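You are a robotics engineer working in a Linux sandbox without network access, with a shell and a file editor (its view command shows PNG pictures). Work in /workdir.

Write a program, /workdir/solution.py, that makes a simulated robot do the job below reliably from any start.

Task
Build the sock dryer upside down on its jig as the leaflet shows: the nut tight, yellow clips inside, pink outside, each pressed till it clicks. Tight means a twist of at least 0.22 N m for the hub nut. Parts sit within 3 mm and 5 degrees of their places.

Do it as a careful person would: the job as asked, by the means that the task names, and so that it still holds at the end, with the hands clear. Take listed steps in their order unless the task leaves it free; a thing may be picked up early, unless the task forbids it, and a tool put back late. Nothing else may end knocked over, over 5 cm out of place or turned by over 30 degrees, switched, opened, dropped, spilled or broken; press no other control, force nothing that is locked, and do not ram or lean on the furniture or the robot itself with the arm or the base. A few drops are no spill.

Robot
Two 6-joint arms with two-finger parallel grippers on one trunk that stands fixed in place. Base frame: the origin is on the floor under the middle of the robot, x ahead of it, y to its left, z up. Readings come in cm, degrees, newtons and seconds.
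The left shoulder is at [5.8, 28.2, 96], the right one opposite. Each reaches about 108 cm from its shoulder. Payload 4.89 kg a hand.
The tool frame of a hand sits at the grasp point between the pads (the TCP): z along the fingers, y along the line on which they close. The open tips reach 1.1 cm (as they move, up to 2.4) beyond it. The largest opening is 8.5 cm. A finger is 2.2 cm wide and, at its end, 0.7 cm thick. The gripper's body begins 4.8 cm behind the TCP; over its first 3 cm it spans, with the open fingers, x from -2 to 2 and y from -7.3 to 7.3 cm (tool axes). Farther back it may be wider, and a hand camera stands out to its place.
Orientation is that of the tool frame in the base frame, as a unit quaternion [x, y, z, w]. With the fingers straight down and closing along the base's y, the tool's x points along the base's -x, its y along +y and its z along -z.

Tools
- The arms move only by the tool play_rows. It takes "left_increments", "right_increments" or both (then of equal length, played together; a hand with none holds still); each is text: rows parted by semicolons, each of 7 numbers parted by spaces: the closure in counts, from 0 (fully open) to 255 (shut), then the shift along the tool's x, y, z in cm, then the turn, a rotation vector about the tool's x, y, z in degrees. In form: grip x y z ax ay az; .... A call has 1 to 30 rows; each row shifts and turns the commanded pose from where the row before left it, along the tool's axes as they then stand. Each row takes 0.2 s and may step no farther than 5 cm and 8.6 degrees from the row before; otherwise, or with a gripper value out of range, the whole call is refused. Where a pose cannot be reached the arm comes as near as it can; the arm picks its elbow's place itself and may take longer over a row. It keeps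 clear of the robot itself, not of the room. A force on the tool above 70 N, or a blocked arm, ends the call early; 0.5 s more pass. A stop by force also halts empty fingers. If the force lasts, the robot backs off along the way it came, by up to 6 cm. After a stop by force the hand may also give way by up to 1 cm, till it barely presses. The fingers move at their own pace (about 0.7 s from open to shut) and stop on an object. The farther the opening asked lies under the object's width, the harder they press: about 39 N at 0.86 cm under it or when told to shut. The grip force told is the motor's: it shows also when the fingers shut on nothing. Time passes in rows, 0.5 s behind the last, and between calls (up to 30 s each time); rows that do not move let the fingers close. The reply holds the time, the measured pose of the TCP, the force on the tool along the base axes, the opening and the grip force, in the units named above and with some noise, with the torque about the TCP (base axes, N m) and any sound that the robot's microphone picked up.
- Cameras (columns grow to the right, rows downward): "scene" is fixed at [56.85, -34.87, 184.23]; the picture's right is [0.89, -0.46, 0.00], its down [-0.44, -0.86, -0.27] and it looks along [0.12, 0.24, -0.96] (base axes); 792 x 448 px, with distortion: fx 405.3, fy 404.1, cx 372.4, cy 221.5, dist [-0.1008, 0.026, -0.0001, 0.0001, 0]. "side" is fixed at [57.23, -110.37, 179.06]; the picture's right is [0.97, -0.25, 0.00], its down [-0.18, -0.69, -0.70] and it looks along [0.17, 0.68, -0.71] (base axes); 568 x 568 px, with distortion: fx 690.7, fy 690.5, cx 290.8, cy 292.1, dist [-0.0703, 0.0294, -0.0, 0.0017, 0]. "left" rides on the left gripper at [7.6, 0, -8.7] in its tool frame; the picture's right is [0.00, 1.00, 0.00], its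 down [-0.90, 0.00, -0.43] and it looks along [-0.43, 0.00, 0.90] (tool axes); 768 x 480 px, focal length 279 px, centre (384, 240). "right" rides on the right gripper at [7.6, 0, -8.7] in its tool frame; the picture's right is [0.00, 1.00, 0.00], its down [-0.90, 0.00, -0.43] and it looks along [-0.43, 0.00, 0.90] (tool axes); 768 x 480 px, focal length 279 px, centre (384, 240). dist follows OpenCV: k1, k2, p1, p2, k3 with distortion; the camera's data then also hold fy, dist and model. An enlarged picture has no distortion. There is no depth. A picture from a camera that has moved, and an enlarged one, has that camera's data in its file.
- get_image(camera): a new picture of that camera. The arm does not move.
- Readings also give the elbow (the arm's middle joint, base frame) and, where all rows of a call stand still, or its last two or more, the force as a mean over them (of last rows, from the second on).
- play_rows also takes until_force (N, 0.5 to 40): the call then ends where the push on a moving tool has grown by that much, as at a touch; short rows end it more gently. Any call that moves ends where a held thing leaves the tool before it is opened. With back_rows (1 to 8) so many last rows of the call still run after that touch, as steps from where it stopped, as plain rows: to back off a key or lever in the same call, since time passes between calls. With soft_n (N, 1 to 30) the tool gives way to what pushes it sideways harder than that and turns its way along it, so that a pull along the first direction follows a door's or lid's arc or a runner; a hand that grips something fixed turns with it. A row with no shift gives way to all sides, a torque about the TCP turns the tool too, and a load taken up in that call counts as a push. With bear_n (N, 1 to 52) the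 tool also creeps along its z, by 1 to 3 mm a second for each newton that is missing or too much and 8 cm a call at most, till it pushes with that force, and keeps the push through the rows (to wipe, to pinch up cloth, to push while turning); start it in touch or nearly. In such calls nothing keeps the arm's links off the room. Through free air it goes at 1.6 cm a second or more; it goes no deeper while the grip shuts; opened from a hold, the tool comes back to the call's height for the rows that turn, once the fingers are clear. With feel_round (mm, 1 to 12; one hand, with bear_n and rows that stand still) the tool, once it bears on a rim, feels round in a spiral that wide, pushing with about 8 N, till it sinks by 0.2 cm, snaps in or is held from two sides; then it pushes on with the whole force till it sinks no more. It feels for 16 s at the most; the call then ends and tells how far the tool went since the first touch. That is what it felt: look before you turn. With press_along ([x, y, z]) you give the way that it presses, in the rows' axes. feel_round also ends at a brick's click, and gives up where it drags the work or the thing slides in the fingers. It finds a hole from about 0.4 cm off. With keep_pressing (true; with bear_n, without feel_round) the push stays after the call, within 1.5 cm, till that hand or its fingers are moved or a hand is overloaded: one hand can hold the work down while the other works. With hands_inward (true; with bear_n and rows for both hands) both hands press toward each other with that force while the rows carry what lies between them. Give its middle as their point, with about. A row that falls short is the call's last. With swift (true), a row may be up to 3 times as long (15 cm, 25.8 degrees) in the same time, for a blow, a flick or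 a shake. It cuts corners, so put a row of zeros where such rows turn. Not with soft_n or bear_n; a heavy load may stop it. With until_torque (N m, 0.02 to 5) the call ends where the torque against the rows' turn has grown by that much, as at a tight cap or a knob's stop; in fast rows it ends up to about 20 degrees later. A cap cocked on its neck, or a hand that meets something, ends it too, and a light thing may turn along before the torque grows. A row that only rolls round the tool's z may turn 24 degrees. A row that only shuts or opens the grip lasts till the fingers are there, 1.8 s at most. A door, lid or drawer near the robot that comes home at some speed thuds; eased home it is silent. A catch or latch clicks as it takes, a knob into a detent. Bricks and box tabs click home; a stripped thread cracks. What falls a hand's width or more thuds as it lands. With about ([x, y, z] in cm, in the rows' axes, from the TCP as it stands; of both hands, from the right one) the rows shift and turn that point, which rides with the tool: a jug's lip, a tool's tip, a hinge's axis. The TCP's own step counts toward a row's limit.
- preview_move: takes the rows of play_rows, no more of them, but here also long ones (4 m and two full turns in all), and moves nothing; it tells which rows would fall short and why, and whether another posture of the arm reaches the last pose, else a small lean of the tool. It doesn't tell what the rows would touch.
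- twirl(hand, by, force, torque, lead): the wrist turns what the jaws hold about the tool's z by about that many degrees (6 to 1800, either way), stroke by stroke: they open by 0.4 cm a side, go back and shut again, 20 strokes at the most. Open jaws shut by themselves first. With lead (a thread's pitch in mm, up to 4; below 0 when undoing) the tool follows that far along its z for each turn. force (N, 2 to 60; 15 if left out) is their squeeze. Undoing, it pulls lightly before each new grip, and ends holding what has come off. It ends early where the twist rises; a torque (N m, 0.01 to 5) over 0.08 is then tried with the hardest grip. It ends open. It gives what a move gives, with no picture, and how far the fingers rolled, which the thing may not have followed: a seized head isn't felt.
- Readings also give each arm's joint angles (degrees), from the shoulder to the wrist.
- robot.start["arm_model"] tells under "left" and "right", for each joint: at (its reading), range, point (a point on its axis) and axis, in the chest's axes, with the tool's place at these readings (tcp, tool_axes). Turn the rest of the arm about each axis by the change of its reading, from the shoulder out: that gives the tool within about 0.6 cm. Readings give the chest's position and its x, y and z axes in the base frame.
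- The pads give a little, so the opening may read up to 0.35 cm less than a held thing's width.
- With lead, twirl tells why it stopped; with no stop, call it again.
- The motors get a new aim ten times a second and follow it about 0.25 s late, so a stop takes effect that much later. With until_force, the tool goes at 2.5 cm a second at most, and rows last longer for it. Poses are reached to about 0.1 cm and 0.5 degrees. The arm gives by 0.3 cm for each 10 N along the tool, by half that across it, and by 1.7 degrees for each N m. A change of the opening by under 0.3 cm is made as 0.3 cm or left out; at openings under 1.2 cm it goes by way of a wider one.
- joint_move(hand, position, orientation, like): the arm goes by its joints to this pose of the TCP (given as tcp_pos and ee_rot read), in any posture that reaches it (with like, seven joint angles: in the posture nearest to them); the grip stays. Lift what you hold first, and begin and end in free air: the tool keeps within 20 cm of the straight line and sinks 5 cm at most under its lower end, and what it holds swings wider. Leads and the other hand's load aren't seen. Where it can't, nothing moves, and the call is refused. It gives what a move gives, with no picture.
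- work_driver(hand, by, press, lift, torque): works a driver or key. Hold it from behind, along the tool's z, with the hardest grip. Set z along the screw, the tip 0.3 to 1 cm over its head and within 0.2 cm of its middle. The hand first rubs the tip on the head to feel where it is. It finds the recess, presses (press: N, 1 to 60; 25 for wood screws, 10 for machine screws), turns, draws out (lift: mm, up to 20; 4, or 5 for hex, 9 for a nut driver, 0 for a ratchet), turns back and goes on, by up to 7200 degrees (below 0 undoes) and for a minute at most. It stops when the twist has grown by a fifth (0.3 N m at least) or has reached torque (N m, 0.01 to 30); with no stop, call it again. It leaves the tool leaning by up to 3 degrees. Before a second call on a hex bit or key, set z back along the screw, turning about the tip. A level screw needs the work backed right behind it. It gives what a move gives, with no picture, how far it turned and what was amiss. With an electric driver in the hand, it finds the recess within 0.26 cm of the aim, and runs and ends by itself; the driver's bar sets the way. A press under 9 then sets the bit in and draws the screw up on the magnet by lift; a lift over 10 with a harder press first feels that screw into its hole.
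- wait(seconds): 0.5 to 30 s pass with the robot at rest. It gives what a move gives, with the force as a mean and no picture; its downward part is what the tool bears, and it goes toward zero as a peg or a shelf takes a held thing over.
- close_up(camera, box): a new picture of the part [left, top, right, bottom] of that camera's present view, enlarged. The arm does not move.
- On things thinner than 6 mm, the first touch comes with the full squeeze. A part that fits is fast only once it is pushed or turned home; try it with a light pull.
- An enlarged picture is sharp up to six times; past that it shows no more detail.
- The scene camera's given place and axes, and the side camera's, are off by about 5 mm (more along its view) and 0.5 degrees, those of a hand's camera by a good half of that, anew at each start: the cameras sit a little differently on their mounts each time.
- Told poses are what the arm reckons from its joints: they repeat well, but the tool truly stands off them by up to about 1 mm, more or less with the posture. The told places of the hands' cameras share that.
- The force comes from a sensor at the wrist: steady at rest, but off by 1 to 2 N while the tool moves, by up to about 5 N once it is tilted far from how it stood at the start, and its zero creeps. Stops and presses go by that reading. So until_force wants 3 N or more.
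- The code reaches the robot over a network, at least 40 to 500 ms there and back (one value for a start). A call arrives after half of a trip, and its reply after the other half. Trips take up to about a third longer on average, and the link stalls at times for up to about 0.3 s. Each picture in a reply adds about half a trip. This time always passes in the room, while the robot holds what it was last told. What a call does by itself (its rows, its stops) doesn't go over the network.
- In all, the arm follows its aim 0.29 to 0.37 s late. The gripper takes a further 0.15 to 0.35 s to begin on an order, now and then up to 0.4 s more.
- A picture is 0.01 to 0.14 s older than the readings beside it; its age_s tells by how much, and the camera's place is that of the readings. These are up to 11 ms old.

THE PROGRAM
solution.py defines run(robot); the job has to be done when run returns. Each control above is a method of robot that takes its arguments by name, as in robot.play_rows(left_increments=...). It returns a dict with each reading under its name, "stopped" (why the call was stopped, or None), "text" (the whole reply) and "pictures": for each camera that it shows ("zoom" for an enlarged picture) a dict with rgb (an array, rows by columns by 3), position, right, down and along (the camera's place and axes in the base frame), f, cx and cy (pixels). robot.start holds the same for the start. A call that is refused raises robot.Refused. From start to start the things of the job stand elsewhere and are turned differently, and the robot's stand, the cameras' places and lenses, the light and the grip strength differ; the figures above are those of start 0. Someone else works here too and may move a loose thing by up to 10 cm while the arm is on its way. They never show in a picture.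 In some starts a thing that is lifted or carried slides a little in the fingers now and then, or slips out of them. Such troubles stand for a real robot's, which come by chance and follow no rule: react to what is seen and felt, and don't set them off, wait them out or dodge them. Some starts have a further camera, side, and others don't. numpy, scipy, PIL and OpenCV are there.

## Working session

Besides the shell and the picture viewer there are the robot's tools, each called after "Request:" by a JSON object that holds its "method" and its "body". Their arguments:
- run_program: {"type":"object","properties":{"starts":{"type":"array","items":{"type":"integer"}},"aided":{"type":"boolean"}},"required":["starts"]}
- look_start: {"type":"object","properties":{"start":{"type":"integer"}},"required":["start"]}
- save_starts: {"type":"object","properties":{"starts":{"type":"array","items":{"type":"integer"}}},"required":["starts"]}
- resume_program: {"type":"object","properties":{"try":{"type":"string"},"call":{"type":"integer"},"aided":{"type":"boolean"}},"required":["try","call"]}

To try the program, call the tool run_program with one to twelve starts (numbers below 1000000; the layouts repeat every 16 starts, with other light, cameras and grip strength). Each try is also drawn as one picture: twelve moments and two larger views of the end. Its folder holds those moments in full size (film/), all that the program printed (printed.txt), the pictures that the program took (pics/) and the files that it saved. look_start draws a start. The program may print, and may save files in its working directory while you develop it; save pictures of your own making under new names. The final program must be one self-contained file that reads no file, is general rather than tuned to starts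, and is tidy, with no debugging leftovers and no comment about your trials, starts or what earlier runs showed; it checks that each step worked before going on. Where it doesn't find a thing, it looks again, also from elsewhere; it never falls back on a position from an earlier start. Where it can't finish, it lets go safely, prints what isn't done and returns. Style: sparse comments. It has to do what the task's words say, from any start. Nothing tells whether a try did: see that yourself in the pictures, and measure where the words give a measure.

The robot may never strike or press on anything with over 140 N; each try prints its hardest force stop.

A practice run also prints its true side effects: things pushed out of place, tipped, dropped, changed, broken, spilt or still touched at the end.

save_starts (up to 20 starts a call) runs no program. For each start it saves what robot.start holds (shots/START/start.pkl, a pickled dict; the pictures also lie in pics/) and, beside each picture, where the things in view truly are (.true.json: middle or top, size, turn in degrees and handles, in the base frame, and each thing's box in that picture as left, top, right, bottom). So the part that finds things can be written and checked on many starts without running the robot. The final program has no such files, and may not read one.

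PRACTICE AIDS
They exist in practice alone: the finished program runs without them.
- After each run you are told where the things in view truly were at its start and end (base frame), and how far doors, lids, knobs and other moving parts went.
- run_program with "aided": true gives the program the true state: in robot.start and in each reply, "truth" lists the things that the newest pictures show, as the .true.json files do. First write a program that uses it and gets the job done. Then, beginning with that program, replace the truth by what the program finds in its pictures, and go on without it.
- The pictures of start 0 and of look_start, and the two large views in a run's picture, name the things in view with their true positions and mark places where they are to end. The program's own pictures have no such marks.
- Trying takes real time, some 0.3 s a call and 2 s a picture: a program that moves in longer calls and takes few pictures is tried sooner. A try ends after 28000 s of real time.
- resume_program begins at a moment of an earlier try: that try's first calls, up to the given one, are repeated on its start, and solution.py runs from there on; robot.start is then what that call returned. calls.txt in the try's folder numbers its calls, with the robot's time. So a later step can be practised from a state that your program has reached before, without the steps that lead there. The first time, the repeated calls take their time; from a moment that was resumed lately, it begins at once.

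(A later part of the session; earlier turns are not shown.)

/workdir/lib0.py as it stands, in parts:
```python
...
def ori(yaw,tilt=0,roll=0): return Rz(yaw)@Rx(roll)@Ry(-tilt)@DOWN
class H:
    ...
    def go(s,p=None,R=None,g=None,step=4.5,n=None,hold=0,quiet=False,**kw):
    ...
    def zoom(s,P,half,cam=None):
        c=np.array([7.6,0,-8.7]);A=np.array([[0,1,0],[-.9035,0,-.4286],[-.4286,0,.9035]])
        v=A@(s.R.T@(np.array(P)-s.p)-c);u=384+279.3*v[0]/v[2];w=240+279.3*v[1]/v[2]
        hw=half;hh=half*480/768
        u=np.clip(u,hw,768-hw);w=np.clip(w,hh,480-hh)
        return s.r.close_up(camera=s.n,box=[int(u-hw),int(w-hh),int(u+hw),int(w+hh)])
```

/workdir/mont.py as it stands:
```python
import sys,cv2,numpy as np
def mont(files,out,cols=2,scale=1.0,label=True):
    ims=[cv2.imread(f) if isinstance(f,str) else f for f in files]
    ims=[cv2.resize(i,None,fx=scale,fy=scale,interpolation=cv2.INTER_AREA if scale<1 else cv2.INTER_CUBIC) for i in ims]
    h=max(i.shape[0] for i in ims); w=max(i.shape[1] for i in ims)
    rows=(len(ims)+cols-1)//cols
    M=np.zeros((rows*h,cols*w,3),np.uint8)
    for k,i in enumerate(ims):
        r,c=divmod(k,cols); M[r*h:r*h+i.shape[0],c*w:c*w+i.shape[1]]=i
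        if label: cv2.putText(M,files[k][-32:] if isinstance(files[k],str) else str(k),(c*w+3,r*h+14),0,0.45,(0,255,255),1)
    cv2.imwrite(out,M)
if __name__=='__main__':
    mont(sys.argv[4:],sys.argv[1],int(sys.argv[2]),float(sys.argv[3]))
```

```bash
cd /workdir; cat > tri.py <<'E'
import json,numpy as np
def cam(f):
    j=json.load(open(f));return np.array(j['position']),np.array([j['right'],j['down'],j['along']]),j['f'],j['cx'],j['cy']
def ray(f,u,v):
    C,A,F,cx,cy=cam(f);d=A.T@np.array([(u-cx)/F,(v-cy)/F,1]);return C,d/np.linalg.norm(d)
def tri(*obs):
    M=np.zeros((3,3));b=np.zeros(3);rs=[ray(*o) for o in obs]
    for C,d in rs: Q=np.eye(3)-np.outer(d,d);M+=Q;b+=Q@C
    P=np.linalg.solve(M,b);return P.round(2),round(max(np.linalg.norm(np.cross(P-C,d)) for C,d in rs),2)
def onz(f,u,v,z):
    C,d=ray(f,u,v);return (C+d*(z-C[2])/d[2]).round(2)
def onx(f,u,v,x,ax=0):
    C,d=ray(f,u,v);return (C+d*(x-C[ax])/d[ax]).round(2)
E
python - <<'E'
from tri import *
import pickle
from scipy.spatial.transform import Rotation as Rot
D='runs/004_start0/pics/'
a,b,c=D+'010_zoom.json',D+'006_zoom.json',D+'003_zoom.json'
for n,p,q,r in [('stud',(375,81),(373,117),(376,88)),('pin-90',(282,81),(254,77),(275,71)),('pin90',(471,80),(494,77),(479,71)),('pin-30',(329,160),(320,162),(327,155)),('tip',(377,143),(375,152),(377,135)),('wc',(334,220),(331,219),(335,215)),('wc',(418,220),(423,220),(420,215)),('post',(348,326),(349,279),(350,310))]:
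    print(n,tri((a,*p),(b,*q),(c,*r)))
a,b,c=D+'009_right.json',D+'005_right.json',D+'002_right.json'
for n,p,q,r in [('screw',(251,141),(151,6),(262,104)),('ribend',(179,211),(108,120),(210,170)),('ribend',(179,230),(128,146),(213,186)),('ribend',(586,213),(648,121),(556,171)),('corner',(160,219),(88,120),(193,176))]:
    print(n,tri((a,*p),(b,*q),(c,*r)))
for z in (74.6,74.8,75):print(z,onz(a,384,13,z),onz(a,384,402,z),onz(b,384,268,z),onz(c,384,307,z))
# arm
a=D+'024_zoom.json';b=D+'025_zoom.json'
for z in (75.2,):
  print('arm',[onz(a,*p,z) for p in [(126,203),(163,303)]],onz(a,149,146,74),[onz(b,*p,z) for p in [(539,190),(505,293),(460,243),(431,250),(489,236)]],onz(b,517,133,74))
print('sock',[onz(a,*p,75.4) for p in [(247,263),(710,255),(652,256),(766,256),(677,255),(742,255)]],[onz(a,*p,75.28) for p in [(684,254),(736,254)]])
a=D+'028_zoom.json'
print('clip front face',[onx(a,*p,79.35) for p in [(327,150),(434,150),(340,150),(366,430),(395,430),(341,300),(420,300),(381,108),(381,122)]],'axis',[onx(a,*p,80) for p in [(347,130),(415,130),(367,200),(394,200)]])
print('block',[onx(D+'024_zoom.json',*p,onz(D+'024_zoom.json',218,375,74)[0]) for p in [(218,375),(194,451)]],onz(D+'025_zoom.json',463,380,74))
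a=D+'034_zoom.json'
print('nut',[onx(a,*p,108.1) for p in [(156,183),(612,180),(258,318),(515,315),(262,200),(504,200)]],[onx(a,*p,108.1-3.3) for p in [(385,42),(385,68)]])
for s in range(0,16,3):
    d=pickle.load(open(f'shots/{s}/start.pkl','rb'))
    for h in('left','right'):
        R=Rot.from_quat(d[h+'_ee_rot']).as_matrix();p=d['pictures'][h]
        print(h,(R.T@(p['position']-np.array(d[h+'_tcp_pos']))).round(2),(R.T@p['along']).round(4),(R.T@p['right']).round(4),end=' | ')
    print()
E
```

```text
stud (array([78.17, -9.22, 77.85]), np.float64(0.03))
pin-90 (array([ 78.18, -11.5 ,  76.52]), np.float64(0.03))
pin90 (array([78.14, -6.93, 76.57]), np.float64(0.02))
pin-30 (array([ 80.11, -10.37,  76.57]), np.float64(0.01))
tip (array([79.61, -9.2 , 76.85]), np.float64(0.07))
wc (array([ 81.57, -10.22,  76.64]), np.float64(0.04))
wc (array([81.55, -8.19, 76.69]), np.float64(0.02))
post (array([84.64, -9.95, 75.44]), np.float64(0.03))
screw (array([ 72.31, -18.83,  75.3 ]), np.float64(0.1))
ribend (array([ 77.54, -24.67,  75.03]), np.float64(0.07))
ribend (array([ 79.  , -24.56,  75.26]), np.float64(0.14))
ribend (array([77.59,  6.64, 74.83]), np.float64(0.1))
corner (array([ 78.25, -27.19,  73.77]), np.float64(0.16))
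74.6 [62.89 -9.04 74.6 ] [93.28 -8.9  74.6 ] [93.19 -8.8  74.6 ] [93.32 -8.92 74.6 ]
74.8 [63.03 -9.04 74.8 ] [93.13 -8.9  74.8 ] [92.89 -8.8  74.8 ] [93.16 -8.92 74.8 ]
75 [63.16 -9.04 75.  ] [92.99 -8.9  75.  ] [92.59 -8.8  75.  ] [93.   -8.92 75.  ]
arm [array([74.67, 15.03, 75.2 ]), array([76.06, 15.04, 75.2 ])] [74.67 15.04 74.  ] [array([74.43, 29.54, 75.2 ]), array([75.84, 29.58, 75.2 ]), array([75.14, 28.81, 75.2 ]), array([75.23, 28.48, 75.2 ]), array([75.04, 29.13, 75.2 ])] [74.42 29.54 74.  ]
sock [array([75.34, 16.33, 75.4 ]), array([75.22, 21.97, 75.4 ]), array([75.24, 21.27, 75.4 ]), array([75.23, 22.65, 75.4 ]), array([75.22, 21.57, 75.4 ]), array([75.22, 22.36, 75.4 ])] [array([75.29, 21.65, 75.28]), array([75.29, 22.29, 75.28])]
clip front face [array([79.35, 21.41, 76.39]), array([79.35, 23.4 , 76.39]), array([79.35, 21.65, 76.39]), array([79.35, 22.17, 81.43]), array([79.35, 22.66, 81.43]), array([79.35, 21.71, 79.2 ]), array([79.35, 23.11, 79.2 ]), array([79.35, 22.41, 75.55]), array([79.35, 22.41, 75.83])] axis [array([80.  , 21.75, 75.76]), array([80.  , 23.07, 75.76]), array([80.  , 22.15, 77.17]), array([80.  , 22.66, 77.17])]
block [array([78.14, 14.9 , 73.99]), array([78.14, 14.89, 75.58])] [78.15 29.93 74.  ]
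nut [array([108.1 ,  21.22,  73.62]), array([108.1 ,  28.05,  74.28]), array([108.1 ,  22.85,  76.07]), array([108.1 ,  26.54,  76.33]), array([108.1 ,  22.89,  74.09]), array([108.1 ,  26.49,  74.45])] [array([104.8 ,  25.16,  73.88]), array([104.8 ,  25.15,  74.29])]
left [ 7.73 -0.04 -8.72] [-4.299e-01 -5.000e-04  9.028e-01] [0.0016 1.     0.0012] | right [ 7.5   0.02 -8.56] [-4.287e-01  9.000e-04  9.034e-01] [2.2e-03 1.0e+00 1.0e-04] | 
left [ 7.63 -0.08 -8.72] [-4.288e-01 -8.000e-04  9.034e-01] [3.e-04 1.e+00 1.e-03] | right [ 7.64  0.11 -8.54] [-4.291e-01 -6.000e-04  9.032e-01] [-2.e-04  1.e+00  6.e-04] | 
left [ 7.65 -0.08 -8.72] [-4.292e-01 -5.000e-04  9.032e-01] [6.e-04 1.e+00 7.e-04] | right [ 7.57  0.06 -8.57] [-4.300e-01 -2.000e-04  9.028e-01] [1.e-03 1.e+00 7.e-04] | 
left [ 7.56  0.03 -8.69] [-0.4304 -0.0011  0.9026] [7.0e-04 1.0e+00 1.5e-03] | right [ 7.73 -0.   -8.55] [-4.305e-01 -5.000e-04  9.026e-01] [7.e-04 1.e+00 8.e-04] | 
left [ 7.67 -0.01 -8.71] [-4.313e-01  7.000e-04  9.022e-01] [-1.e-04  1.e+00 -8.e-04] | right [ 7.56 -0.   -8.6 ] [-0.43    0.0013  0.9028] [ 0.      1.     -0.0015] | 
left [ 7.57  0.   -8.7 ] [-4.312e-01 -8.000e-04  9.023e-01] [-6.e-04  1.e+00  5.e-04] | right [ 7.74  0.01 -8.56] [-4.308e-01 -7.000e-04  9.024e-01] [0.e+00 1.e+00 7.e-04] | 
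```

```bash
cd /workdir; cat >> lib0.py <<'E'
class Rec:
    def __init__(s,robot):
        s._r=robot;s.start=robot.start;s.Refused=robot.Refused;s.log=[]
    def __getattr__(s,n):
        f=getattr(s._r,n)
        def g(**k):
            r=f(**k);s.log.append((n,k,r));return r
        return g
    def save(s): pickle.dump((s.start,s.log),open('log.pkl','wb'))
E
cat > t1.py <<'E'
def run(robot):
    t0=time.time()
    robot=Rec(robot)
    L=H(robot,'left');R=H(robot,'right')
    hub=np.array([78.2,1,76.5])
    for h,sg in((R,-1),(L,1)):
        for p,o in [([76,1+3*sg,90],ori(0)),([76,1+3*sg,90],ori(90)),([76,1+3*sg,90],ori(-90)),([76,1+3*sg,90],ori(-150*sg)),([84,1+10*sg,86],ori(0)),([70,1-8*sg,86],ori(0)),([84,1,84],ori(0,25)),([76,1+8*sg,84],ori(-90*sg,25)),([78,1-4*sg,84],ori(-90*sg,-15))]:
            if abs(Rot.from_matrix(h.cR.T@o).magnitude())>2: h.go(p,ori(0))
            h.go(p,o);robot.get_image(camera=h.n)
            if p[2]<90:h.zoom(hub,90)
        h.go([60,35*sg,100],ori(0))
    L.go([70,15,95],ori(0),g=200)
    R.go([68,-12,100],ori(90,50))
    robot.get_image(camera='right')
    L.go([70,15,95],ori(90),g=170)
    robot.get_image(camera='right')
    L.go([70,15,95],ori(90),g=255,hold=3)
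    robot.get_image(camera='right')
    for g in range(0,256,25):
        L.go(g=g,hold=3)
    robot.save()
    print(time.time()-t0)
E
cat lib0.py t1.py > solution.py
```

```text
(no output)
```

Request:
{"method": "run_program", "body": {"starts": [4], "aided": true}}

```text
start 4: the program ran to its end; ended at 104 s after 71 calls; force stops 0; side effects: none; picture: runs/005_start4/film.png
truly, at the start (base frame, cm): dryer arm middle [70.2, 23.4, 74.7], turned 69.0 degrees; dryer arm middle [64.2, -24.6, 74.7], turned -71.0 degrees; dryer arm middle [93.5, 43.3, 74.7], turned -8.0 degrees; dryer arm middle [83.5, -17.9, 74.7], turned -159.0 degrees; dryer arm middle [73.3, 39.7, 74.7], turned 74.0 degrees; dryer arm middle [68.5, -42.5, 74.7], turned 95.0 degrees; hub nut middle [106.8, 34.5, 75.2], turned -164.0 degrees; yellow sock clip middle [80.0, 38.0, 78.0], turned -90.0 degrees; yellow sock clip middle [80.0, 32.5, 78.0], turned -90.0 degrees; yellow sock clip middle [80.0, 27.0, 78.0], turned -90.0 degrees; yellow sock clip middle [85.6, 38.0, 78.0], turned -90.0 degrees; yellow sock clip middle [85.6, 32.5, 78.0], turned -90.0 degrees; yellow sock clip middle [85.6, 27.0, 78.0], turned -90.0 degrees; pink sock clip middle [80.0, -25.0, 78.0], turned -90.0 degrees; pink sock clip middle [80.0, -30.5, 78.0], turned -90.0 degrees; pink sock clip middle [80.0, -36.0, 78.0], turned -90.0 degrees
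truly, at the end (base frame, cm): dryer arm middle [70.2, 23.4, 74.7], turned 69.0 degrees; dryer arm middle [64.2, -24.6, 74.7], turned -71.0 degrees; dryer arm middle [93.5, 43.3, 74.7], turned -8.0 degrees; dryer arm middle [83.5, -17.9, 74.7], turned -159.0 degrees; dryer arm middle [73.3, 39.7, 74.7], turned 74.0 degrees; dryer arm middle [68.5, -42.5, 74.7], turned 95.0 degrees; hub nut middle [106.8, 34.5, 75.2], turned -164.0 degrees; yellow sock clip middle [80.0, 38.0, 78.0], turned -90.0 degrees; yellow sock clip middle [80.0, 32.5, 78.0], turned -90.0 degrees; yellow sock clip middle [80.0, 27.0, 78.0], turned -90.0 degrees; yellow sock clip middle [85.6, 38.0, 78.0], turned -90.0 degrees; yellow sock clip middle [85.6, 32.5, 78.0], turned -90.0 degrees; yellow sock clip middle [85.6, 27.0, 78.0], turned -90.0 degrees; pink sock clip middle [80.0, -25.0, 78.0], turned -90.0 degrees; pink sock clip middle [80.0, -30.5, 78.0], turned -90.0 degrees; pink sock clip middle [80.0, -36.0, 78.0], turned -90.0 degrees
 go [84. 11. 86.] err [ 0.07  0.01 -0.02] [-0.34  0.11  0.  ] F [-0.6  0.1  0.9] w 8.52 0.1 None [] t 58.6 2.6
left go [84. 11. 86.] err [ 0.06 -0.02 -0.01] [-0.23  0.11 -0.23] F [-0.8  0.   0.8] w 8.52 0.0 None [] t 59.5 0.8
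left go [70. -7. 86.] err [-0.01 -0.02 -0.09] [-0.11 -0.11 -0.11] F [0.  0.  0.3] w 8.52 0.1 None [] t 61.6 1.1
left go [84.  1. 84.] err [ 0.03  0.02 -0.01] [-0.04  0.04 -0.36] F [-1.2 -1.3  2.3] w 8.52 0.1 None [] t 63.3 0.9
left go [76.  9. 84.] err [0.03 0.   0.  ] [-0.15  0.11 -0.27] F [-0.5 -1.6  0.7] w 8.52 0.1 None [] t 66.6 1.7
left go [78. -3. 84.] err [0.   0.04 0.02] [-0.05  0.18 -0.14] F [-0.2  0.   0.8] w 8.52 0.0 None [] t 68.8 1.1
left go [ 60.  35. 100.] err [0.07 0.03 0.05] [-0.23  0.   -0.23] F [-0.7 -0.5 -0.4] w 8.52 0.0 None [] t 72.2 1.8
left go [70. 15. 95.] err [ 0.09 -0.02 -0.03] [ 0.23  0.   -0.11] F [-0.7 -0.2  0. ] w 1.84 0.1 None [] t 74.1 1.3
right go [ 68. -12. 100.] err [0.03 0.03 0.03] [-0.09 -0.03  0.25] F [-0.3 -2.4  2.3] w 8.52 0.1 None [] t 77.4 1.7
left go [70. 15. 95.] err [0.09 0.01 0.  ] [ 0.08  0.08 -0.16] F [-0.2 -0.3 -0.2] w 2.84 0.2 None [] t 80.6 1.6
left go [70. 15. 95.] err [0.09 0.01 0.  ] [ 0.08  0.08 -0.16] F [ 0.  -0.7  0. ] w 0.0 38.1 None [] t 82.8 1.3
left go [70. 15. 95.] err [0.09 0.01 0.  ] [ 0.08  0.08 -0.16] F [-0.1 -0.6 -0.3] w 8.52 0.1 None [] t 85.4 1.3
left go [70. 15. 95.] err [0.09 0.01 0.  ] [ 0.08  0.08 -0.16] F [-0.1 -0.7  0.2] w 7.72 0.1 None [] t 87.3 0.9
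left go [70. 15. 95.] err [0.09 0.01 0.  ] [ 0.08  0.08 -0.16] F [-0.1 -0.6  0.2] w 6.84 0.0 None [] t 89.2 1.0
left go [70. 15. 95.] err [0.09 0.01 0.  ] [ 0.08  0.08 -0.16] F [-0.3 -0.5  0.1] w 6.04 0.1 None [] t 90.9 1.2
left go [70. 15. 95.] err [0.09 0.01 0.  ] [ 0.08  0.08 -0.16] F [-0.4 -0.3 -0.5] w 5.24 0.0 None [] t 92.8 1.0
left go [70. 15. 95.] err [0.09 0.01 0.  ] [ 0.08  0.08 -0.16] F [-0.1 -1.1 -0.1] w 4.32 0.1 None [] t 94.6 1.0
left go [70. 15. 95.] err [0.09 0.01 0.  ] [ 0.08  0.08 -0.16] F [-0.2 -0.7  0. ] w 3.52 0.1 None [] t 96.5 1.2
left go [70. 15. 95.] err [0.09 0.01 0.  ] [ 0.08  0.08 -0.16] F [-0.5 -0.6  0.1] w 2.64 0.0 None [] t 98.4 1.2
left go [70. 15. 95.] err [0.09 0.01 0.  ] [ 0.08  0.08 -0.16] F [-0.4 -0.7 -0.3] w 1.84 0.0 None [] t 100.3 1.0
left go [70. 15. 95.] err [0.09 0.01 0.  ] [ 0.08  0.08 -0.16] F [-0.4 -0.6 -0.2] w 1.04 0.1 None [] t 102.2 1.3
left go [70. 15. 95.] err [0.09 0.01 0.  ] [ 0.08  0.08 -0.16] F [ 0.  -0.5  0.1] w 0.08 0.1 None [] t 104.1 1.1
75.95124411582947
```

```bash
cd /workdir; ls runs/005_start4; head -22 runs/005_start4/printed.txt | cut -c1-110; cd runs/005_start4/pics; python /workdir/mont.py /workdir/v/a.png 2 1 $(ls *.png | tail -n 3) ../film/08*
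```

```text
calls.txt
film
film.png
log.pkl
pics
printed.txt
solution.py
right go [76. -2. 90.] err [0.01 0.04 0.05] [-0.11  0.11  0.  ] F [-0.4 -0.7  0.4] w 8.52 0.1 None [] t 2.1 1.
right go [76. -2. 90.] err [-0.01  0.03  0.  ] [0.   0.16 0.  ] F [ 0.1 -0.7  0.3] w 8.52 0.1 None [] t 5.3 1.
right go [76. -2. 90.] err [-0.01  0.04  0.01] [ 0.   -0.11  0.  ] F [-0.2 -0.5  0.5] w 8.52 0.0 None [] t 8.5
right go [76. -2. 90.] err [-0.02  0.05  0.  ] [-0.08  0.08 -0.08] F [-0.4 -0.8  0.2] w 8.52 0.0 None [] t 11.
right go [76. -2. 90.] err [-0.02  0.01  0.03] [ 0.   -0.23 -0.11] F [-0.1 -0.1  0.1] w 8.52 0.1 None [] t 14.
right go [76. -2. 90.] err [0.02 0.02 0.03] [ 0.03  0.11 -0.13] F [-0.7 -0.5  0. ] w 8.52 0.0 None [] t 19.3 2
right go [84. -9. 86.] err [0.03 0.04 0.01] [ 0.11  0.23 -0.23] F [-0.8  0.2  0.6] w 8.52 0.1 None [] t 23.9 2
right go [84. -9. 86.] err [0.03 0.02 0.04] [0.11 0.11 0.  ] F [-0.7  0.   0.8] w 8.52 0.1 None [] t 24.8 0.4
right go [70.  9. 86.] err [-0.03  0.    0.03] [0. 0. 0.] F [-0.1 -0.8  0.2] w 8.52 0.0 None [] t 26.9 0.9
right go [84.  1. 84.] err [ 0.   -0.05  0.03] [0.22 0.18 0.05] F [ 0.7 -1.8  0.4] w 8.52 0.2 None [] t 28.6 0
right go [76. -7. 84.] err [0.04 0.   0.11] [-0.09 -0.25  0.03] F [ 0.  -1.8  1.3] w 8.52 0.1 None [] t 32.0 1
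right go [78.  5. 84.] err [ 0.03 -0.04  0.1 ] [-0.11 -0.02 -0.16] F [ 0.8  0.1 -0.1] w 8.52 0.0 None [] t 34.
right go [ 60. -35. 100.] err [ 0.01 -0.01  0.08] [ 0.11 -0.11  0.11] F [ 0.8 -0.6 -0.6] w 8.52 0.0 None [] t 
left go [76.  4. 90.] err [0.09 0.07 0.06] [0. 0. 0.] F [ 0.1 -0.8  0.4] w 8.52 0.1 None [] t 41.2 1.9
left go [76.  4. 90.] err [ 0.07 -0.03 -0.05] [ 0.    0.   -0.16] F [-0.4 -0.3  0.1] w 8.52 0.1 None [] t 45.3
left go [76.  4. 90.] err [ 0.06 -0.04 -0.05] [ 0.   -0.11 -0.23] F [ 0.4 -1.5  0.7] w 8.52 0.0 None [] t 48.5
left go [76.  4. 90.] err [ 0.06 -0.05 -0.05] [-0.    0.16 -0.16] F [-0.1  0.   0. ] w 8.52 0.0 None [] t 51.5
left go [76.  4. 90.] err [ 0.06 -0.06 -0.06] [ 0.11  0.03 -0.2 ] F [-0.8 -1.3  0.7] w 8.52 0.2 None [] t 54.0
left go [84. 11. 86.] err [ 0.07  0.01 -0.02] [-0.34  0.11  0.  ] F [-0.6  0.1  0.9] w 8.52 0.1 None [] t 58.6
left go [84. 11. 86.] err [ 0.06 -0.02 -0.01] [-0.23  0.11 -0.23] F [-0.8  0.   0.8] w 8.52 0.0 None [] t 59.5
left go [70. -7. 86.] err [-0.01 -0.02 -0.09] [-0.11 -0.11 -0.11] F [0.  0.  0.3] w 8.52 0.1 None [] t 61.6 1.
left go [84.  1. 84.] err [ 0.03  0.02 -0.01] [-0.04  0.04 -0.36] F [-1.2 -1.3  2.3] w 8.52 0.1 None [] t 63.3
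```

View /workdir/v/a.png

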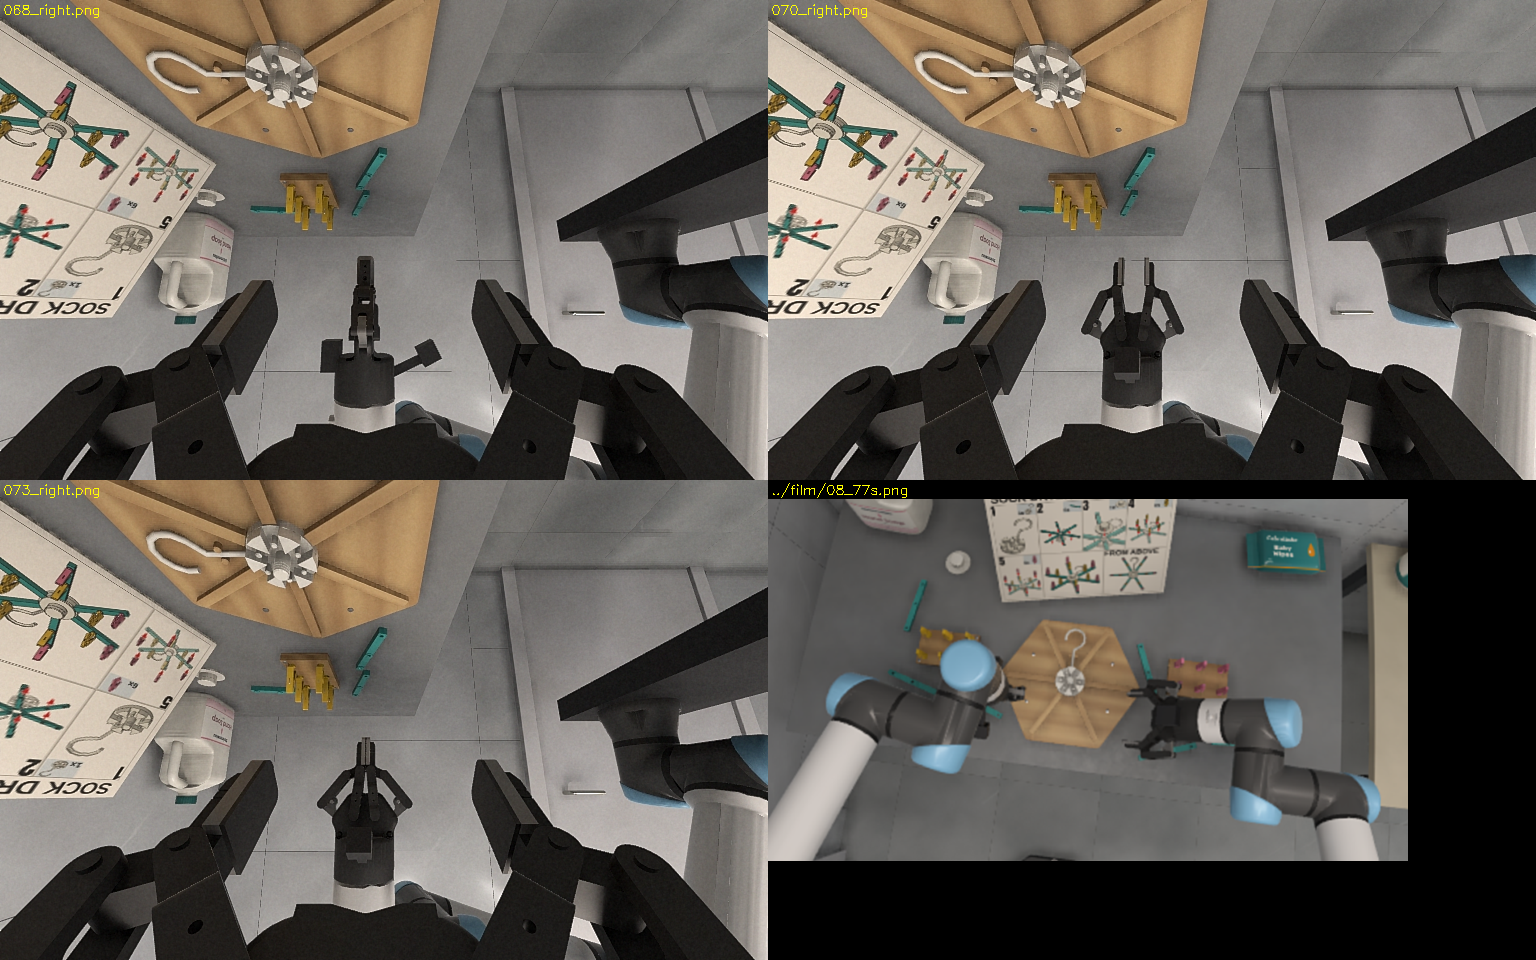

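```bash
cd /workdir; python - <<'E'
import cv2,numpy as np
from tri import *
D='runs/005_start4/pics/'
out=[]
for n in ('068','070','073'):
    C,A,f,cx,cy=cam(D+n+'_right.json');im=cv2.imread(D+n+'_right.png')
    xs,zs=np.meshgrid(np.arange(-12,12,.05),np.arange(-4,20,.05))
    P=np.stack([70.09+xs,15+0*xs,95+zs],-1)-C;v=P@A.T
    o=cv2.remap(im,(cx-.5+f*v[...,0]/v[...,2]).astype('f4'),(cy-.5+f*v[...,1]/v[...,2]).astype('f4'),cv2.INTER_CUBIC)
    o=(255*(o/255.)**.6).astype('u1')
    for k in range(-12,12,2): cv2.line(o,((k+12)*20,0),((k+12)*20,480),(0,160,255) if k else (0,0,255),1);cv2.putText(o,str(k),((k+12)*20+2,10),0,.35,(0,0,255))
    for k in range(-4,20,2): cv2.line(o,(0,(k+4)*20),(480,(k+4)*20),(0,160,255) if k else (0,0,255),1);cv2.putText(o,str(k),(2,(k+4)*20-2),0,.35,(0,0,255))
    out.append(o)
cv2.imwrite('v/a.png',np.hstack(out))
E
```

```text
(no output)
```

View /workdir/v/a.png

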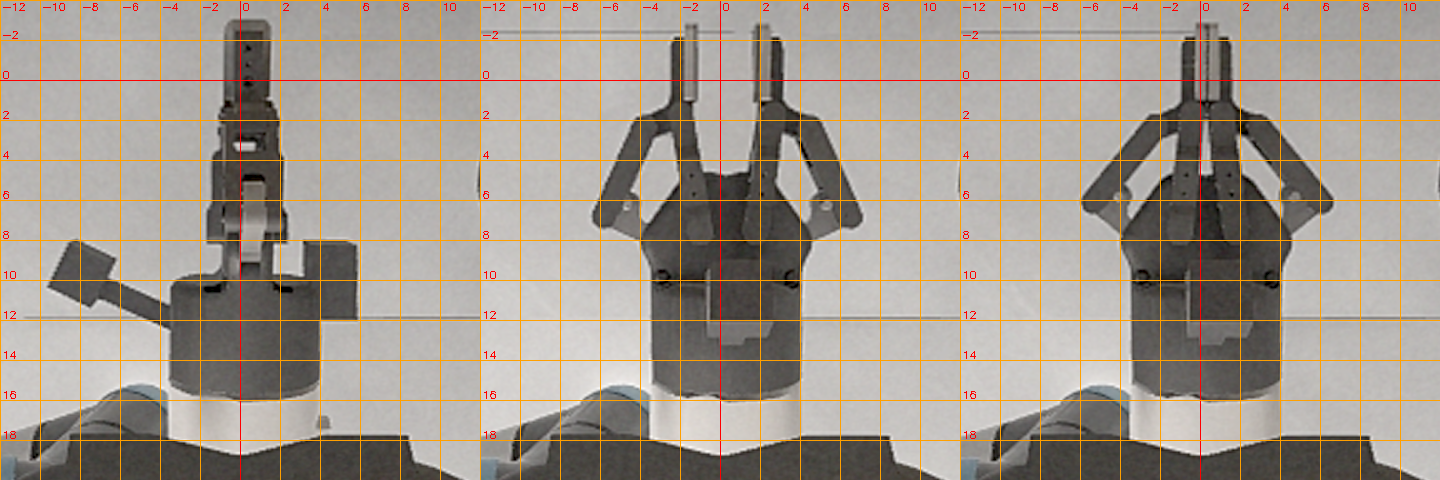

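```bash
mkdir -p /workdir/src; cd /workdir; cat > src/a_core.py <<'E'
"""Builds the sock dryer on its jig: six arms, the hub nut, the yellow clips, the pink clips.

Lengths are in cm and angles in degrees. A pose is a 4x4 matrix in the base frame.
"""
import cv2
import numpy as np
from scipy.spatial.transform import Rotation

UP = np.array([0.0, 0.0, 1.0])


# ---------------------------------------------------------------- poses

def rot(vector):
    return cv2.Rodrigues(np.radians(np.asarray(vector, float)))[0]


def pose(position=(0, 0, 0), turn=(0, 0, 0)):
    T = np.eye(4)
    T[:3, :3] = rot(turn) if np.ndim(turn) == 1 else turn
    T[:3, 3] = position
    return T


def flat(x, y, z, yaw=0.0):
    return pose((x, y, z), (0, 0, yaw))


def inv(T):
    return pose(-T[:3, :3].T @ T[:3, 3], T[:3, :3].T)


def apply(T, points):
    return np.asarray(points, float) @ T[:3, :3].T + T[:3, 3]


def shifted(T, step):
    return pose(T[:3, 3] + step, T[:3, :3])


def raised(T, height):
    return shifted(T, height * UP)


def turn_between(A, B):
    """Rotation vector from A to B in A's axes."""
    return Rotation.from_matrix(A[:3, :3].T @ B[:3, :3]).as_rotvec(degrees=True)


def distance(A, B):
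    return float(np.linalg.norm(A[:3, 3] - B[:3, 3]))


def yaw_of(T):
    return float(np.degrees(np.arctan2(T[1, 0], T[0, 0])))


def lean_of(T):
    return float(np.degrees(np.arccos(np.clip(T[2, 2], -1, 1))))


def wrap(angle):
    return (angle + 180.0) % 360.0 - 180.0


def heading(yaw):
    return np.array([np.cos(np.radians(yaw)), np.sin(np.radians(yaw)), 0.0])


def tool(position, yaw=0.0, tilt=0.0, roll=0.0):
    """Fingers down, the camera looking along yaw; tilt swings the fingertips that way."""
    turn = rot((0, 0, yaw)) @ rot((roll, 0, 0)) @ rot((0, -tilt, 0)) @ np.diag([-1.0, 1.0, -1.0])
    return pose(position, turn)


# ---------------------------------------------------------------- pictures

class View:
    """A picture with its camera; `told` is the camera's pose as the robot gives it."""

    def __init__(self, picture, correction=None, tcp=None):
        self.rgb = np.asarray(picture["rgb"], np.float32)
        self.smooth = cv2.GaussianBlur(self.rgb, (0, 0), 0.8)
        axes = np.array([picture["right"], picture["down"], picture["along"]], float).T
        self.told = pose(picture["position"], Rotation.from_matrix(axes).as_matrix())
        self.camera = self.told if correction is None else self.told @ correction
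        self.tcp = tcp
        self.focal = np.array([picture["f"], picture.get("fy", picture["f"])], float)
        self.centre = np.array([picture["cx"], picture["cy"]], float) - 0.5
        self.dist = picture.get("dist")
        self.size = np.array(self.rgb.shape[1::-1])

    def pixels(self, local):
        """Pixels of points given in the camera's frame."""
        xy = local[..., :2] / np.maximum(local[..., 2:], 0.5)
        if self.dist is not None:
            k1, k2, p1, p2, k3 = self.dist
            x, y = xy[..., 0], xy[..., 1]
            r2 = np.minimum(x * x + y * y, 2.0)
            gain = 1 + r2 * (k1 + r2 * (k2 + r2 * k3))
            xy = np.stack([x * gain + 2 * p1 * x * y + p2 * (r2 + 2 * x * x),
                           y * gain + p1 * (r2 + 2 * y * y) + 2 * p2 * x * y], -1)
        return xy * self.focal + self.centre

    def project(self, points):
        return self.pixels(apply(inv(self.camera), points))

    def inside(self, uv, margin=0):
        return np.all((uv >= margin) & (uv <= self.size - 1 - margin), -1)

    def sample(self, uv):
        grid = np.asarray(uv, np.float32)
        rows = grid.reshape(-1, grid.shape[-2], 2)
        values = cv2.remap(self.smooth, rows[..., 0], rows[..., 1], cv2.INTER_LINEAR,
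                           borderMode=cv2.BORDER_REPLICATE)
        return values.reshape(grid.shape[:-1] + (3,))


# Colour weights that fall across an edge, from a part's face outward.
LIGHT = (0.33, 0.34, 0.33)
TEAL = (-1.0, 0.5, 0.5)
WOOD = (1.0, 0.0, -1.0)
YELLOW = (0.5, 0.5, -1.0)
PINK = (1.0, -1.0, 0.0)


class Edges:
    """Sample points along a part's edges, in the part's frame.

    A point counts where the face `front` looks toward the camera and the face `back` away.
    """

    def __init__(self):
        self.rows = []

    def line(self, a, b, outward, colour, front=None, back=None, spacing=0.25, tag=0):
        a, b = np.array(a, float), np.array(b, float)
        length = np.linalg.norm(b - a)
        count = max(2, int(length / spacing))
        for share in (np.arange(count) + 0.5) / count:
            self.point(a + share * (b - a), (b - a) / length, outward, colour, front, back, tag)

    def point(self, at, tangent, outward, colour, front=None, back=None, tag=0):
        faces = [np.zeros(3) if face is None else face for face in (front, back)]
        self.rows.append(np.concatenate([at, tangent, outward, colour, *faces, [tag]]))

    def circle(self, centre, radius, colour, sign=1, count=24, tag=0):
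        for angle in np.arange(count) * 360.0 / count:
            out = heading(angle)
            self.point(centre + radius * out, heading(angle + 90), sign * out, colour, tag=tag)

    def wall(self, a, b, out, depth, colour, spacing=0.25, tag=0):
        """The rim a-b of a top face and the foot of the wall below it."""
        a, b, out = np.array(a, float), np.array(b, float), np.array(out, float)
        self.line(a, b, out, colour, back=out, spacing=spacing, tag=tag)
        self.line(a, b, out, LIGHT, front=out, spacing=spacing, tag=tag)
        if depth:
            self.line(a - depth * UP, b - depth * UP, out, colour, front=out, spacing=2 * spacing, tag=tag)

    def table(self):
        return np.array(self.rows)


def find_edges(view, local, edges, reach):
    """Searches across each edge point, `local` being the part's pose in the camera's frame.

    Returns the rows of the points in view, the pixels found, the normals and the contrasts.
    """
    turn = local[:3, :3]
    points = apply(local, edges[:, 0:3])
    uv = view.pixels(points)
    front = np.sum(edges[:, 12:15] @ turn.T * points, 1)
    back = np.sum(edges[:, 15:18] @ turn.T * points, 1)
    rows = np.flatnonzero(view.inside(uv, 4) & (front <= 0) & (back >= 0) & (points[:, 2] > 2))
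    if not len(rows):
        return rows, np.zeros((0, 2)), np.zeros((0, 2)), np.zeros(0)
    edges, points, uv = edges[rows], points[rows], uv[rows]
    along = view.pixels(points + 0.01 * edges[:, 3:6] @ turn.T) - uv
    along /= np.linalg.norm(along, axis=1, keepdims=True) + 1e-9
    normal = along[:, ::-1] * [1, -1]
    out = view.pixels(points + 0.01 * edges[:, 6:9] @ turn.T) - uv
    normal *= np.where(np.sum(normal * out, 1) < 0, -1, 1)[:, None]

    scale = view.focal[0] / np.median(points[:, 2])
    span = float(np.clip(reach * scale, 2.0, 70.0))
    offsets = np.arange(-np.ceil(span) - 2, np.ceil(span) + 2.25, 0.5)
    line = uv[:, None] + offsets[None, :, None] * normal[:, None]
    spread = np.clip(0.04 * scale, 0.7, 3.0)
    colours = sum(view.sample(line + k * spread * along[:, None]) for k in (-2, -1, 0, 1, 2)) / 5
    profile = np.einsum("nkc,nc->nk", colours, edges[:, 9:12])
    fall = profile[:, :-4] - profile[:, 4:]
    offsets = offsets[2:-2]
    peak = (fall[:, 1:-1] >= fall[:, :-2]) & (fall[:, 1:-1] > fall[:, 2:])
    best = np.argmax(peak * fall[:, 1:-1] * np.exp(-0.7 * (offsets[1:-1] / span) ** 2), 1) + 1
    index = np.arange(len(rows))
    low, top, high = fall[index, best - 1], fall[index, best], fall[index, best + 1]
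    fine = np.clip(0.25 * (high - low) / np.maximum(2 * top - low - high, 1e-6), -0.5, 0.5)
    found = uv + (offsets[best] + fine)[:, None] * normal
    return rows, found, normal, top * peak[index, best - 1]


class Fit:
    """Fits parameters to edges. Each item is (view, edges, x -> the part's pose in that camera)."""

    def __init__(self, items, start, spread, reaches=(0.5, 0.25, 0.12, 0.06)):
        start, spread = np.array(start, float), np.array(spread, float)
        self.items, self.x = items, start.copy()
        for reach in reaches:
            self.match(reach)
            for step in range(5):
                errors = self.errors(self.x)
                slopes = np.stack([(self.errors(self.x + 1e-3 * unit) - errors) / 1e-3
                                   for unit in np.eye(len(start))], 1)
                limit = np.maximum(0.6, self.scales * reach * 0.6 ** (step + 1))
                weights = self.weights / (1 + (errors / limit) ** 2) ** 2 / np.maximum(limit, 1.0) ** 2
                normal = slopes.T @ (slopes * weights[:, None]) + np.diag(spread ** -2.0)
                pull = slopes.T @ (weights * errors) + (self.x - start) / spread ** 2
                self.x = self.x - np.linalg.solve(normal, pull)
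        self.residuals = self.errors(self.x)
        self.good = (self.weights > 0) & (np.abs(self.residuals) < np.maximum(0.8, 0.025 * self.scales))
        self.sigma = np.sqrt(np.diag(np.linalg.inv(normal)))

    def match(self, reach):
        self.matches, weights, scales, tags, owners = [], [], [], [], []
        for number, (view, edges, place) in enumerate(self.items):
            local = place(self.x)
            rows, found, normal, contrast = find_edges(view, local, edges, reach)
            self.matches.append((edges[rows, :3], found, normal))
            weights.append(np.clip(contrast / 12.0, 0, 1) ** 2 * (contrast > 2.5))
            scales.append(view.focal[0] / apply(local, edges[rows, :3])[:, 2])
            tags.append(edges[rows, 18])
            owners.append(np.full(len(rows), number))
        self.weights, self.scales = np.concatenate(weights), np.concatenate(scales)
        self.tags, self.owners = np.concatenate(tags), np.concatenate(owners)

    def errors(self, x):
        return np.concatenate([np.sum((view.pixels(apply(place(x), points)) - found) * normal, 1)
                               for (view, _, place), (points, found, normal) in zip(self.items, self.matches)])

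    def share(self, *tags):
        """The share of the points in view (with one of these tags) that lie on an edge."""
        chosen = np.isin(self.tags, tags) if tags else np.ones(len(self.tags), bool)
        return float(self.good[chosen].mean()) if chosen.sum() >= 4 else 0.0
E
cat > dev.py <<'E'
import pickle,sys,glob
import numpy as np,cv2
def load(*names):
    g={}
    for n in names: exec(compile(open(f'/workdir/src/{n}.py').read(),n,'exec'),g)
    return g
def draw(fit,k=None,x=None,zoom=1,crop=None):
    from types import SimpleNamespace
    ims={};o=0
    for (view,edges,place),(pts,found,normal) in zip(fit.items,fit.matches):
        if id(view) not in ims: ims[id(view)]=cv2.resize(np.ascontiguousarray(view.rgb[...,::-1].astype('u1')),None,fx=zoom,fy=zoom,interpolation=cv2.INTER_CUBIC)
        im=ims[id(view)];T=place(fit.x);uv=view.pixels(pts@T[:3,:3].T+T[:3,3])
        for i,p in enumerate(uv):
            c=(0,255,0) if fit.good[o+i] else (0,0,255)
            cv2.circle(im,tuple(np.round(((p+.5)*zoom-.5)*16).astype(int)),16,c,-1,cv2.LINE_AA,4)
        o+=len(uv)
    return list(ims.values())
E
cat > cal0.py <<'E'
from dev import *
globals().update(load('a_core'))
from mont import mont
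start,log=pickle.load(open(sys.argv[1]+'/log.pkl','rb'))
def jig(ap=15.05,pz=0.8,wz=2.7,ww=0.75,sr=0.68,sz=3.85,wr=3.55):
    e=Edges()
    for k in range(6):
        o=heading(60*k);t=heading(60*k+90)
        e.wall(ap*o-7.3*t+pz*UP,ap*o+7.3*t+pz*UP,o,0,WOOD,spacing=.6,tag=1)
        s=heading(60*k+30);t=heading(60*k+120)
        for sg in(1,-1): e.line(1.6*s+sg*ww*t+wz*UP,3.2*s+sg*ww*t+wz*UP,-sg*t,LIGHT,spacing=.2,tag=2)
    e.circle(sz*UP,sr,LIGHT,tag=3)
    return e.table()
for hand in('right','left'):
    V=[View(list(r['pictures'].values())[0]) for n,k,r in log if n in('get_image','close_up') and k['camera']==hand and r['t']<71]
    for c in (0.5,):
      def mk(E): return [(v,E,(lambda x,v=v: inv(v.told@pose(x[:3],x[3:6]))@flat(x[6],x[7],74,x[8]))) for v in V]
      f=Fit(mk(jig()),[0,0,0,0,0,0,78.2,1,0],[1]*9,(.6,.4,.2,.1))
      print(hand,f.x.round(3),f.sigma.round(3),[round(f.share(t),2) for t in(1,2,3)])
      # shape refinement by finite differences
      names=dict(ap=15.05,pz=.8,wz=2.7,ww=.75,sr=.68,sz=3.85)
      x=f.x
      for it in range(3):
        f=Fit(mk(jig(**names)),x,[1]*9,(.1,.06));x=f.x
        E0=jig(**names);rows=[find_edges(v,p(x),E0,.06) for v,_,p in f.items]
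        def err(x,E): return np.concatenate([np.sum((v.pixels(apply(p(x),E[r[0],:3]))-r[1])*r[2],1) for (v,_,p),r in zip(f.items,rows)])
        e0=err(x,E0);J=[(err(x+1e-3*u,E0)-e0)/1e-3 for u in np.eye(9)]+[(err(x,jig(**{**names,n:names[n]+1e-4}))-e0)/1e-4 for n in names]
        J=np.array(J).T;w=np.concatenate([r[3]>4 for r in rows])/(1+(e0/1.)**2)**2
        pr=np.r_[[1]*9,[1,1e8,1,1,1,1]]
        d=-np.linalg.solve(J.T@(J*w[:,None])+np.diag(pr),J.T@(w*e0));x=x+d[:9]
        for n,dd in zip(names,d[9:]):names[n]+=dd
      print(x.round(3),{k:round(v,3) for k,v in names.items()},[round(f.share(t),2) for t in(1,2,3)])
      for i,v in enumerate(V):
        g=Fit([(v,jig(**names),lambda y:inv(v.told@pose(x[:3],x[3:6]))@flat(x[6]+y[0],x[7]+y[1],74+y[2],x[8]))],[0,0,0],[1,1,1 if v.focal[0]<300 else .001],(.15,.08))
        print('   ',int(v.focal[0]),g.x.round(3),[round(g.share(t),2) for t in(1,2,3)])
    if hand=='right': D=draw(f);mont([D[0],D[5],D[8],D[9]],'v/a.png',2)
E
python cal0.py runs/005_start4
```

```text
Traceback (most recent call last):
  File "/workdir/cal0.py", line 15, in <module>
    V=[View(list(r['pictures'].values())[0]) for n,k,r in log if n in('get_image','close_up') and k['camera']==hand and r['t']<71]
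                                                                                                                        ~^^^^^
KeyError: 't'
```

View /workdir/v/a.png

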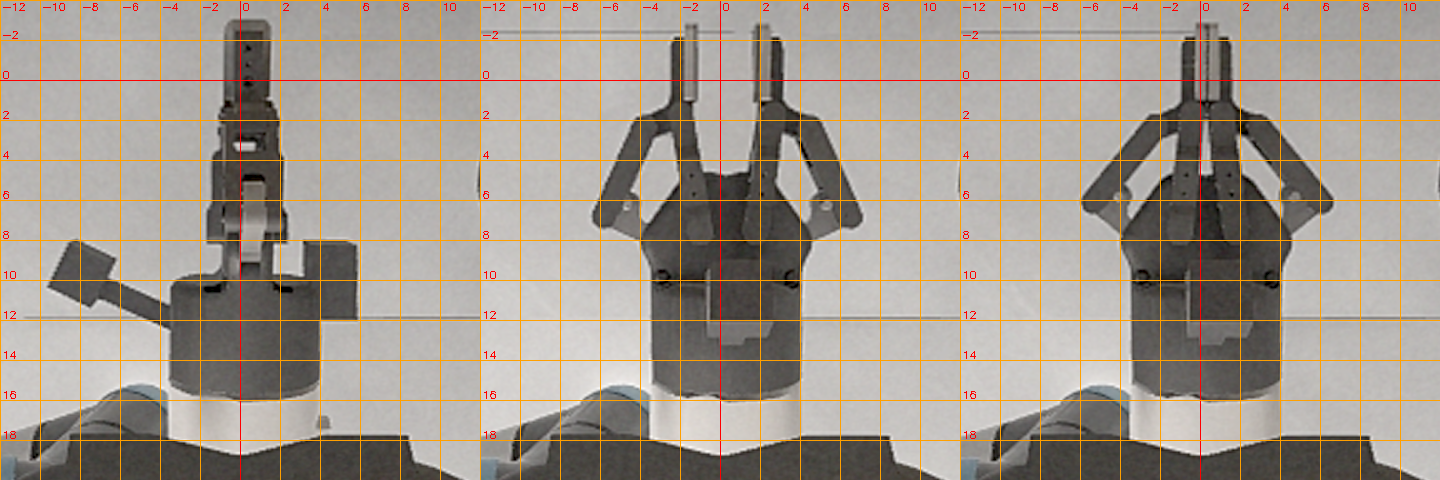

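```bash
cd /workdir; python - <<'E'
import pickle
start,log=pickle.load(open('runs/005_start4/log.pkl','rb'))
for n,k,r in log[:2]+[l for l in log if l[0]=='close_up'][:1]: print(n,list(r.keys()),r['text'][:200] if n!='play_rows' else '')
E
sed -i "s/for n,k,r in log if n in('get_image','close_up') and k\['camera'\]==hand and r\['t'\]<71/for n,k,r in log[:53] if n in('get_image','close_up') and k['camera']==hand/" cal0.py; time python cal0.py runs/005_start4
```

```text
play_rows ['stopped', 'text', 't', 'left_tcp_pos', 'left_ee_rot', 'left_wrist_force', 'left_ft_torque', 'left_gripper_width', 'left_grasp_force', 'left_joint angles', 'left_elbow', 'right_tcp_pos', 'right_ee_rot', 'right_wrist_force', 'right_ft_torque', 'right_gripper_width', 'right_grasp_force', 'right_joint angles', 'right_elbow', "right joints allow a turn about the tool's z of", 'chest position', 'chest axes', 'truth', 'pictures'] 
get_image ['stopped', 'text', 'taken', 'truth', 'pictures'] taken
close_up ['stopped', 'text', '4.27 times; it has an f, cx and cy of its own', 'truth', 'pictures'] 4.27 times; it has an f, cx and cy of its own
right [ 3.2700e-01  3.5000e-02  4.3200e-01 -3.2700e-01  6.7000e-02  3.3700e-01
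  7.8217e+01  9.3600e-01  7.0000e-02] [0.009 0.009 0.006 0.023 0.021 0.02  0.003 0.004 0.041] [0.49, 0.46, 0.29]Traceback (most recent call last):
  File "/workdir/cal0.py", line 27, in <module>
    e0=err(x,E0);J=[(err(x+1e-3*u,E0)-e0)/1e-3 for u in np.eye(9)]+[(err(x,jig(**{**names,n:names[n]+1e-4}))-e0)/1e-4 for n in names]
                                                                     ~~~^^^^^^^^^^^^^^^^^^^^^^^^^^^^^^^^^^^^
  File "/workdir/cal0.py", line 26, in err
    def err(x,E): return np.concatenate([np.sum((v.pixels(apply(p(x),E[r[0],:3]))-r[1])*r[2],1) for (v,_,p),r in zip(f.items,rows)])
                                                                     ~^^^^^^^^^
IndexError: index 406 is out of bounds for axis 0 with size 406

real	0m0.816s
user	0m0.843s
sys	0m0.156s
```

```bash
cd /workdir; sed -i 's/count = max(2, int(length \/ spacing))/count = max(2, int(length \/ spacing + 0.37))/' src/a_core.py; sed -i '1a np.set_printoptions(suppress=True,linewidth=160)' cal0.py; echo "np.set_printoptions(suppress=True,linewidth=160)" >> dev.py; time python cal0.py runs/005_start4
```

```text
right [ 0.329  0.043  0.425 -0.315  0.059  0.333 78.218  0.94   0.106] [0.008 0.009 0.006 0.022 0.021 0.02  0.003 0.003 0.039] [0.47, 0.46, 0.29]
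[ 0.359  0.193  0.168 -0.079  0.062  0.252 78.211  0.987  0.054] {'ap': np.float64(15.253), 'pz': np.float64(0.8), 'wz': np.float64(2.664), 'ww': np.float64(0.779), 'sr': np.float64(0.701), 'sz': np.float64(3.949)} [0.68, 0.61, 0.39]
    279 [ 0.007 -0.012  0.001] [0.94, 1.0, 0.58]
    279 [ 0.003 -0.023  0.047] [0.92, 0.96, 0.67]
    279 [-0.002 -0.006  0.017] [0.96, 0.99, 0.42]
    279 [-0.022 -0.023  0.01 ] [0.93, 1.0, 0.5]
    279 [ 0.006 -0.109  0.01 ] [0.9, 0.97, 0.29]
    1191 [ 0.014 -0.103  0.   ] [0.0, 0.7, 0.12]
    279 [-0.093  0.116  0.036] [0.76, 0.56, 0.12]
    1186 [-0.025  0.066  0.   ] [0.0, 0.42, 0.21]
    279 [ 0.02   0.004 -0.043] [0.92, 0.92, 0.08]
    1191 [0.001 0.022 0.   ] [0.0, 0.89, 0.08]
    279 [-0.008 -0.099 -0.012] [0.85, 0.94, 0.46]
    1186 [-0.027 -0.114  0.   ] [0.91, 0.77, 0.21]
    279 [ 0.007  0.026 -0.022] [0.88, 1.0, 0.08]
    1186 [0.02 0.02 0.  ] [0.0, 0.78, 0.33]
left [ 0.036 -0.261  0.051  0.033 -0.082 -0.238 78.356  1.053  0.487] [0.009 0.009 0.006 0.023 0.02  0.026 0.004 0.003 0.042] [0.58, 0.51, 0.22]
[ 0.047 -0.251 -0.084  0.023 -0.112 -0.17  78.37   1.026  0.42 ] {'ap': np.float64(15.131), 'pz': np.float64(0.8), 'wz': np.float64(2.659), 'ww': np.float64(0.773), 'sr': np.float64(0.715), 'sz': np.float64(3.881)} [0.61, 0.59, 0.32]
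    279 [-0.008  0.006  0.014] [0.93, 1.0, 0.62]
    279 [0.011 0.011 0.007] [0.97, 1.0, 0.75]
    279 [0.002 0.009 0.027] [0.93, 1.0, 0.83]
    279 [-0.018 -0.012  0.019] [0.94, 1.0, 1.0]
    279 [ 0.164  0.059 -0.057] [0.9, 1.0, 0.04]
    1191 [0.14  0.084 0.   ] [0.0, 0.62, 0.08]
    279 [-0.203 -0.165 -0.032] [0.89, 0.47, 0.25]
    1191 [-0.23 -0.15  0.  ] [0.0, 0.48, 0.0]
    279 [ 0.186 -0.102 -0.008] [0.68, 0.95, 0.08]
    1191 [ 0.155 -0.09   0.   ] [0.0, 0.82, 0.25]
    279 [ 0.05   0.002 -0.042] [0.83, 0.95, 0.62]
    1186 [0.008 0.074 0.   ] [0.82, 0.73, 0.08]
    279 [-0.005 -0.053 -0.112] [0.89, 0.93, 0.04]
    1186 [-0.    -0.016  0.   ] [0.0, 0.71, 0.0]
real	0m1.711s
user	0m1.678s
sys	0m0.235s
```

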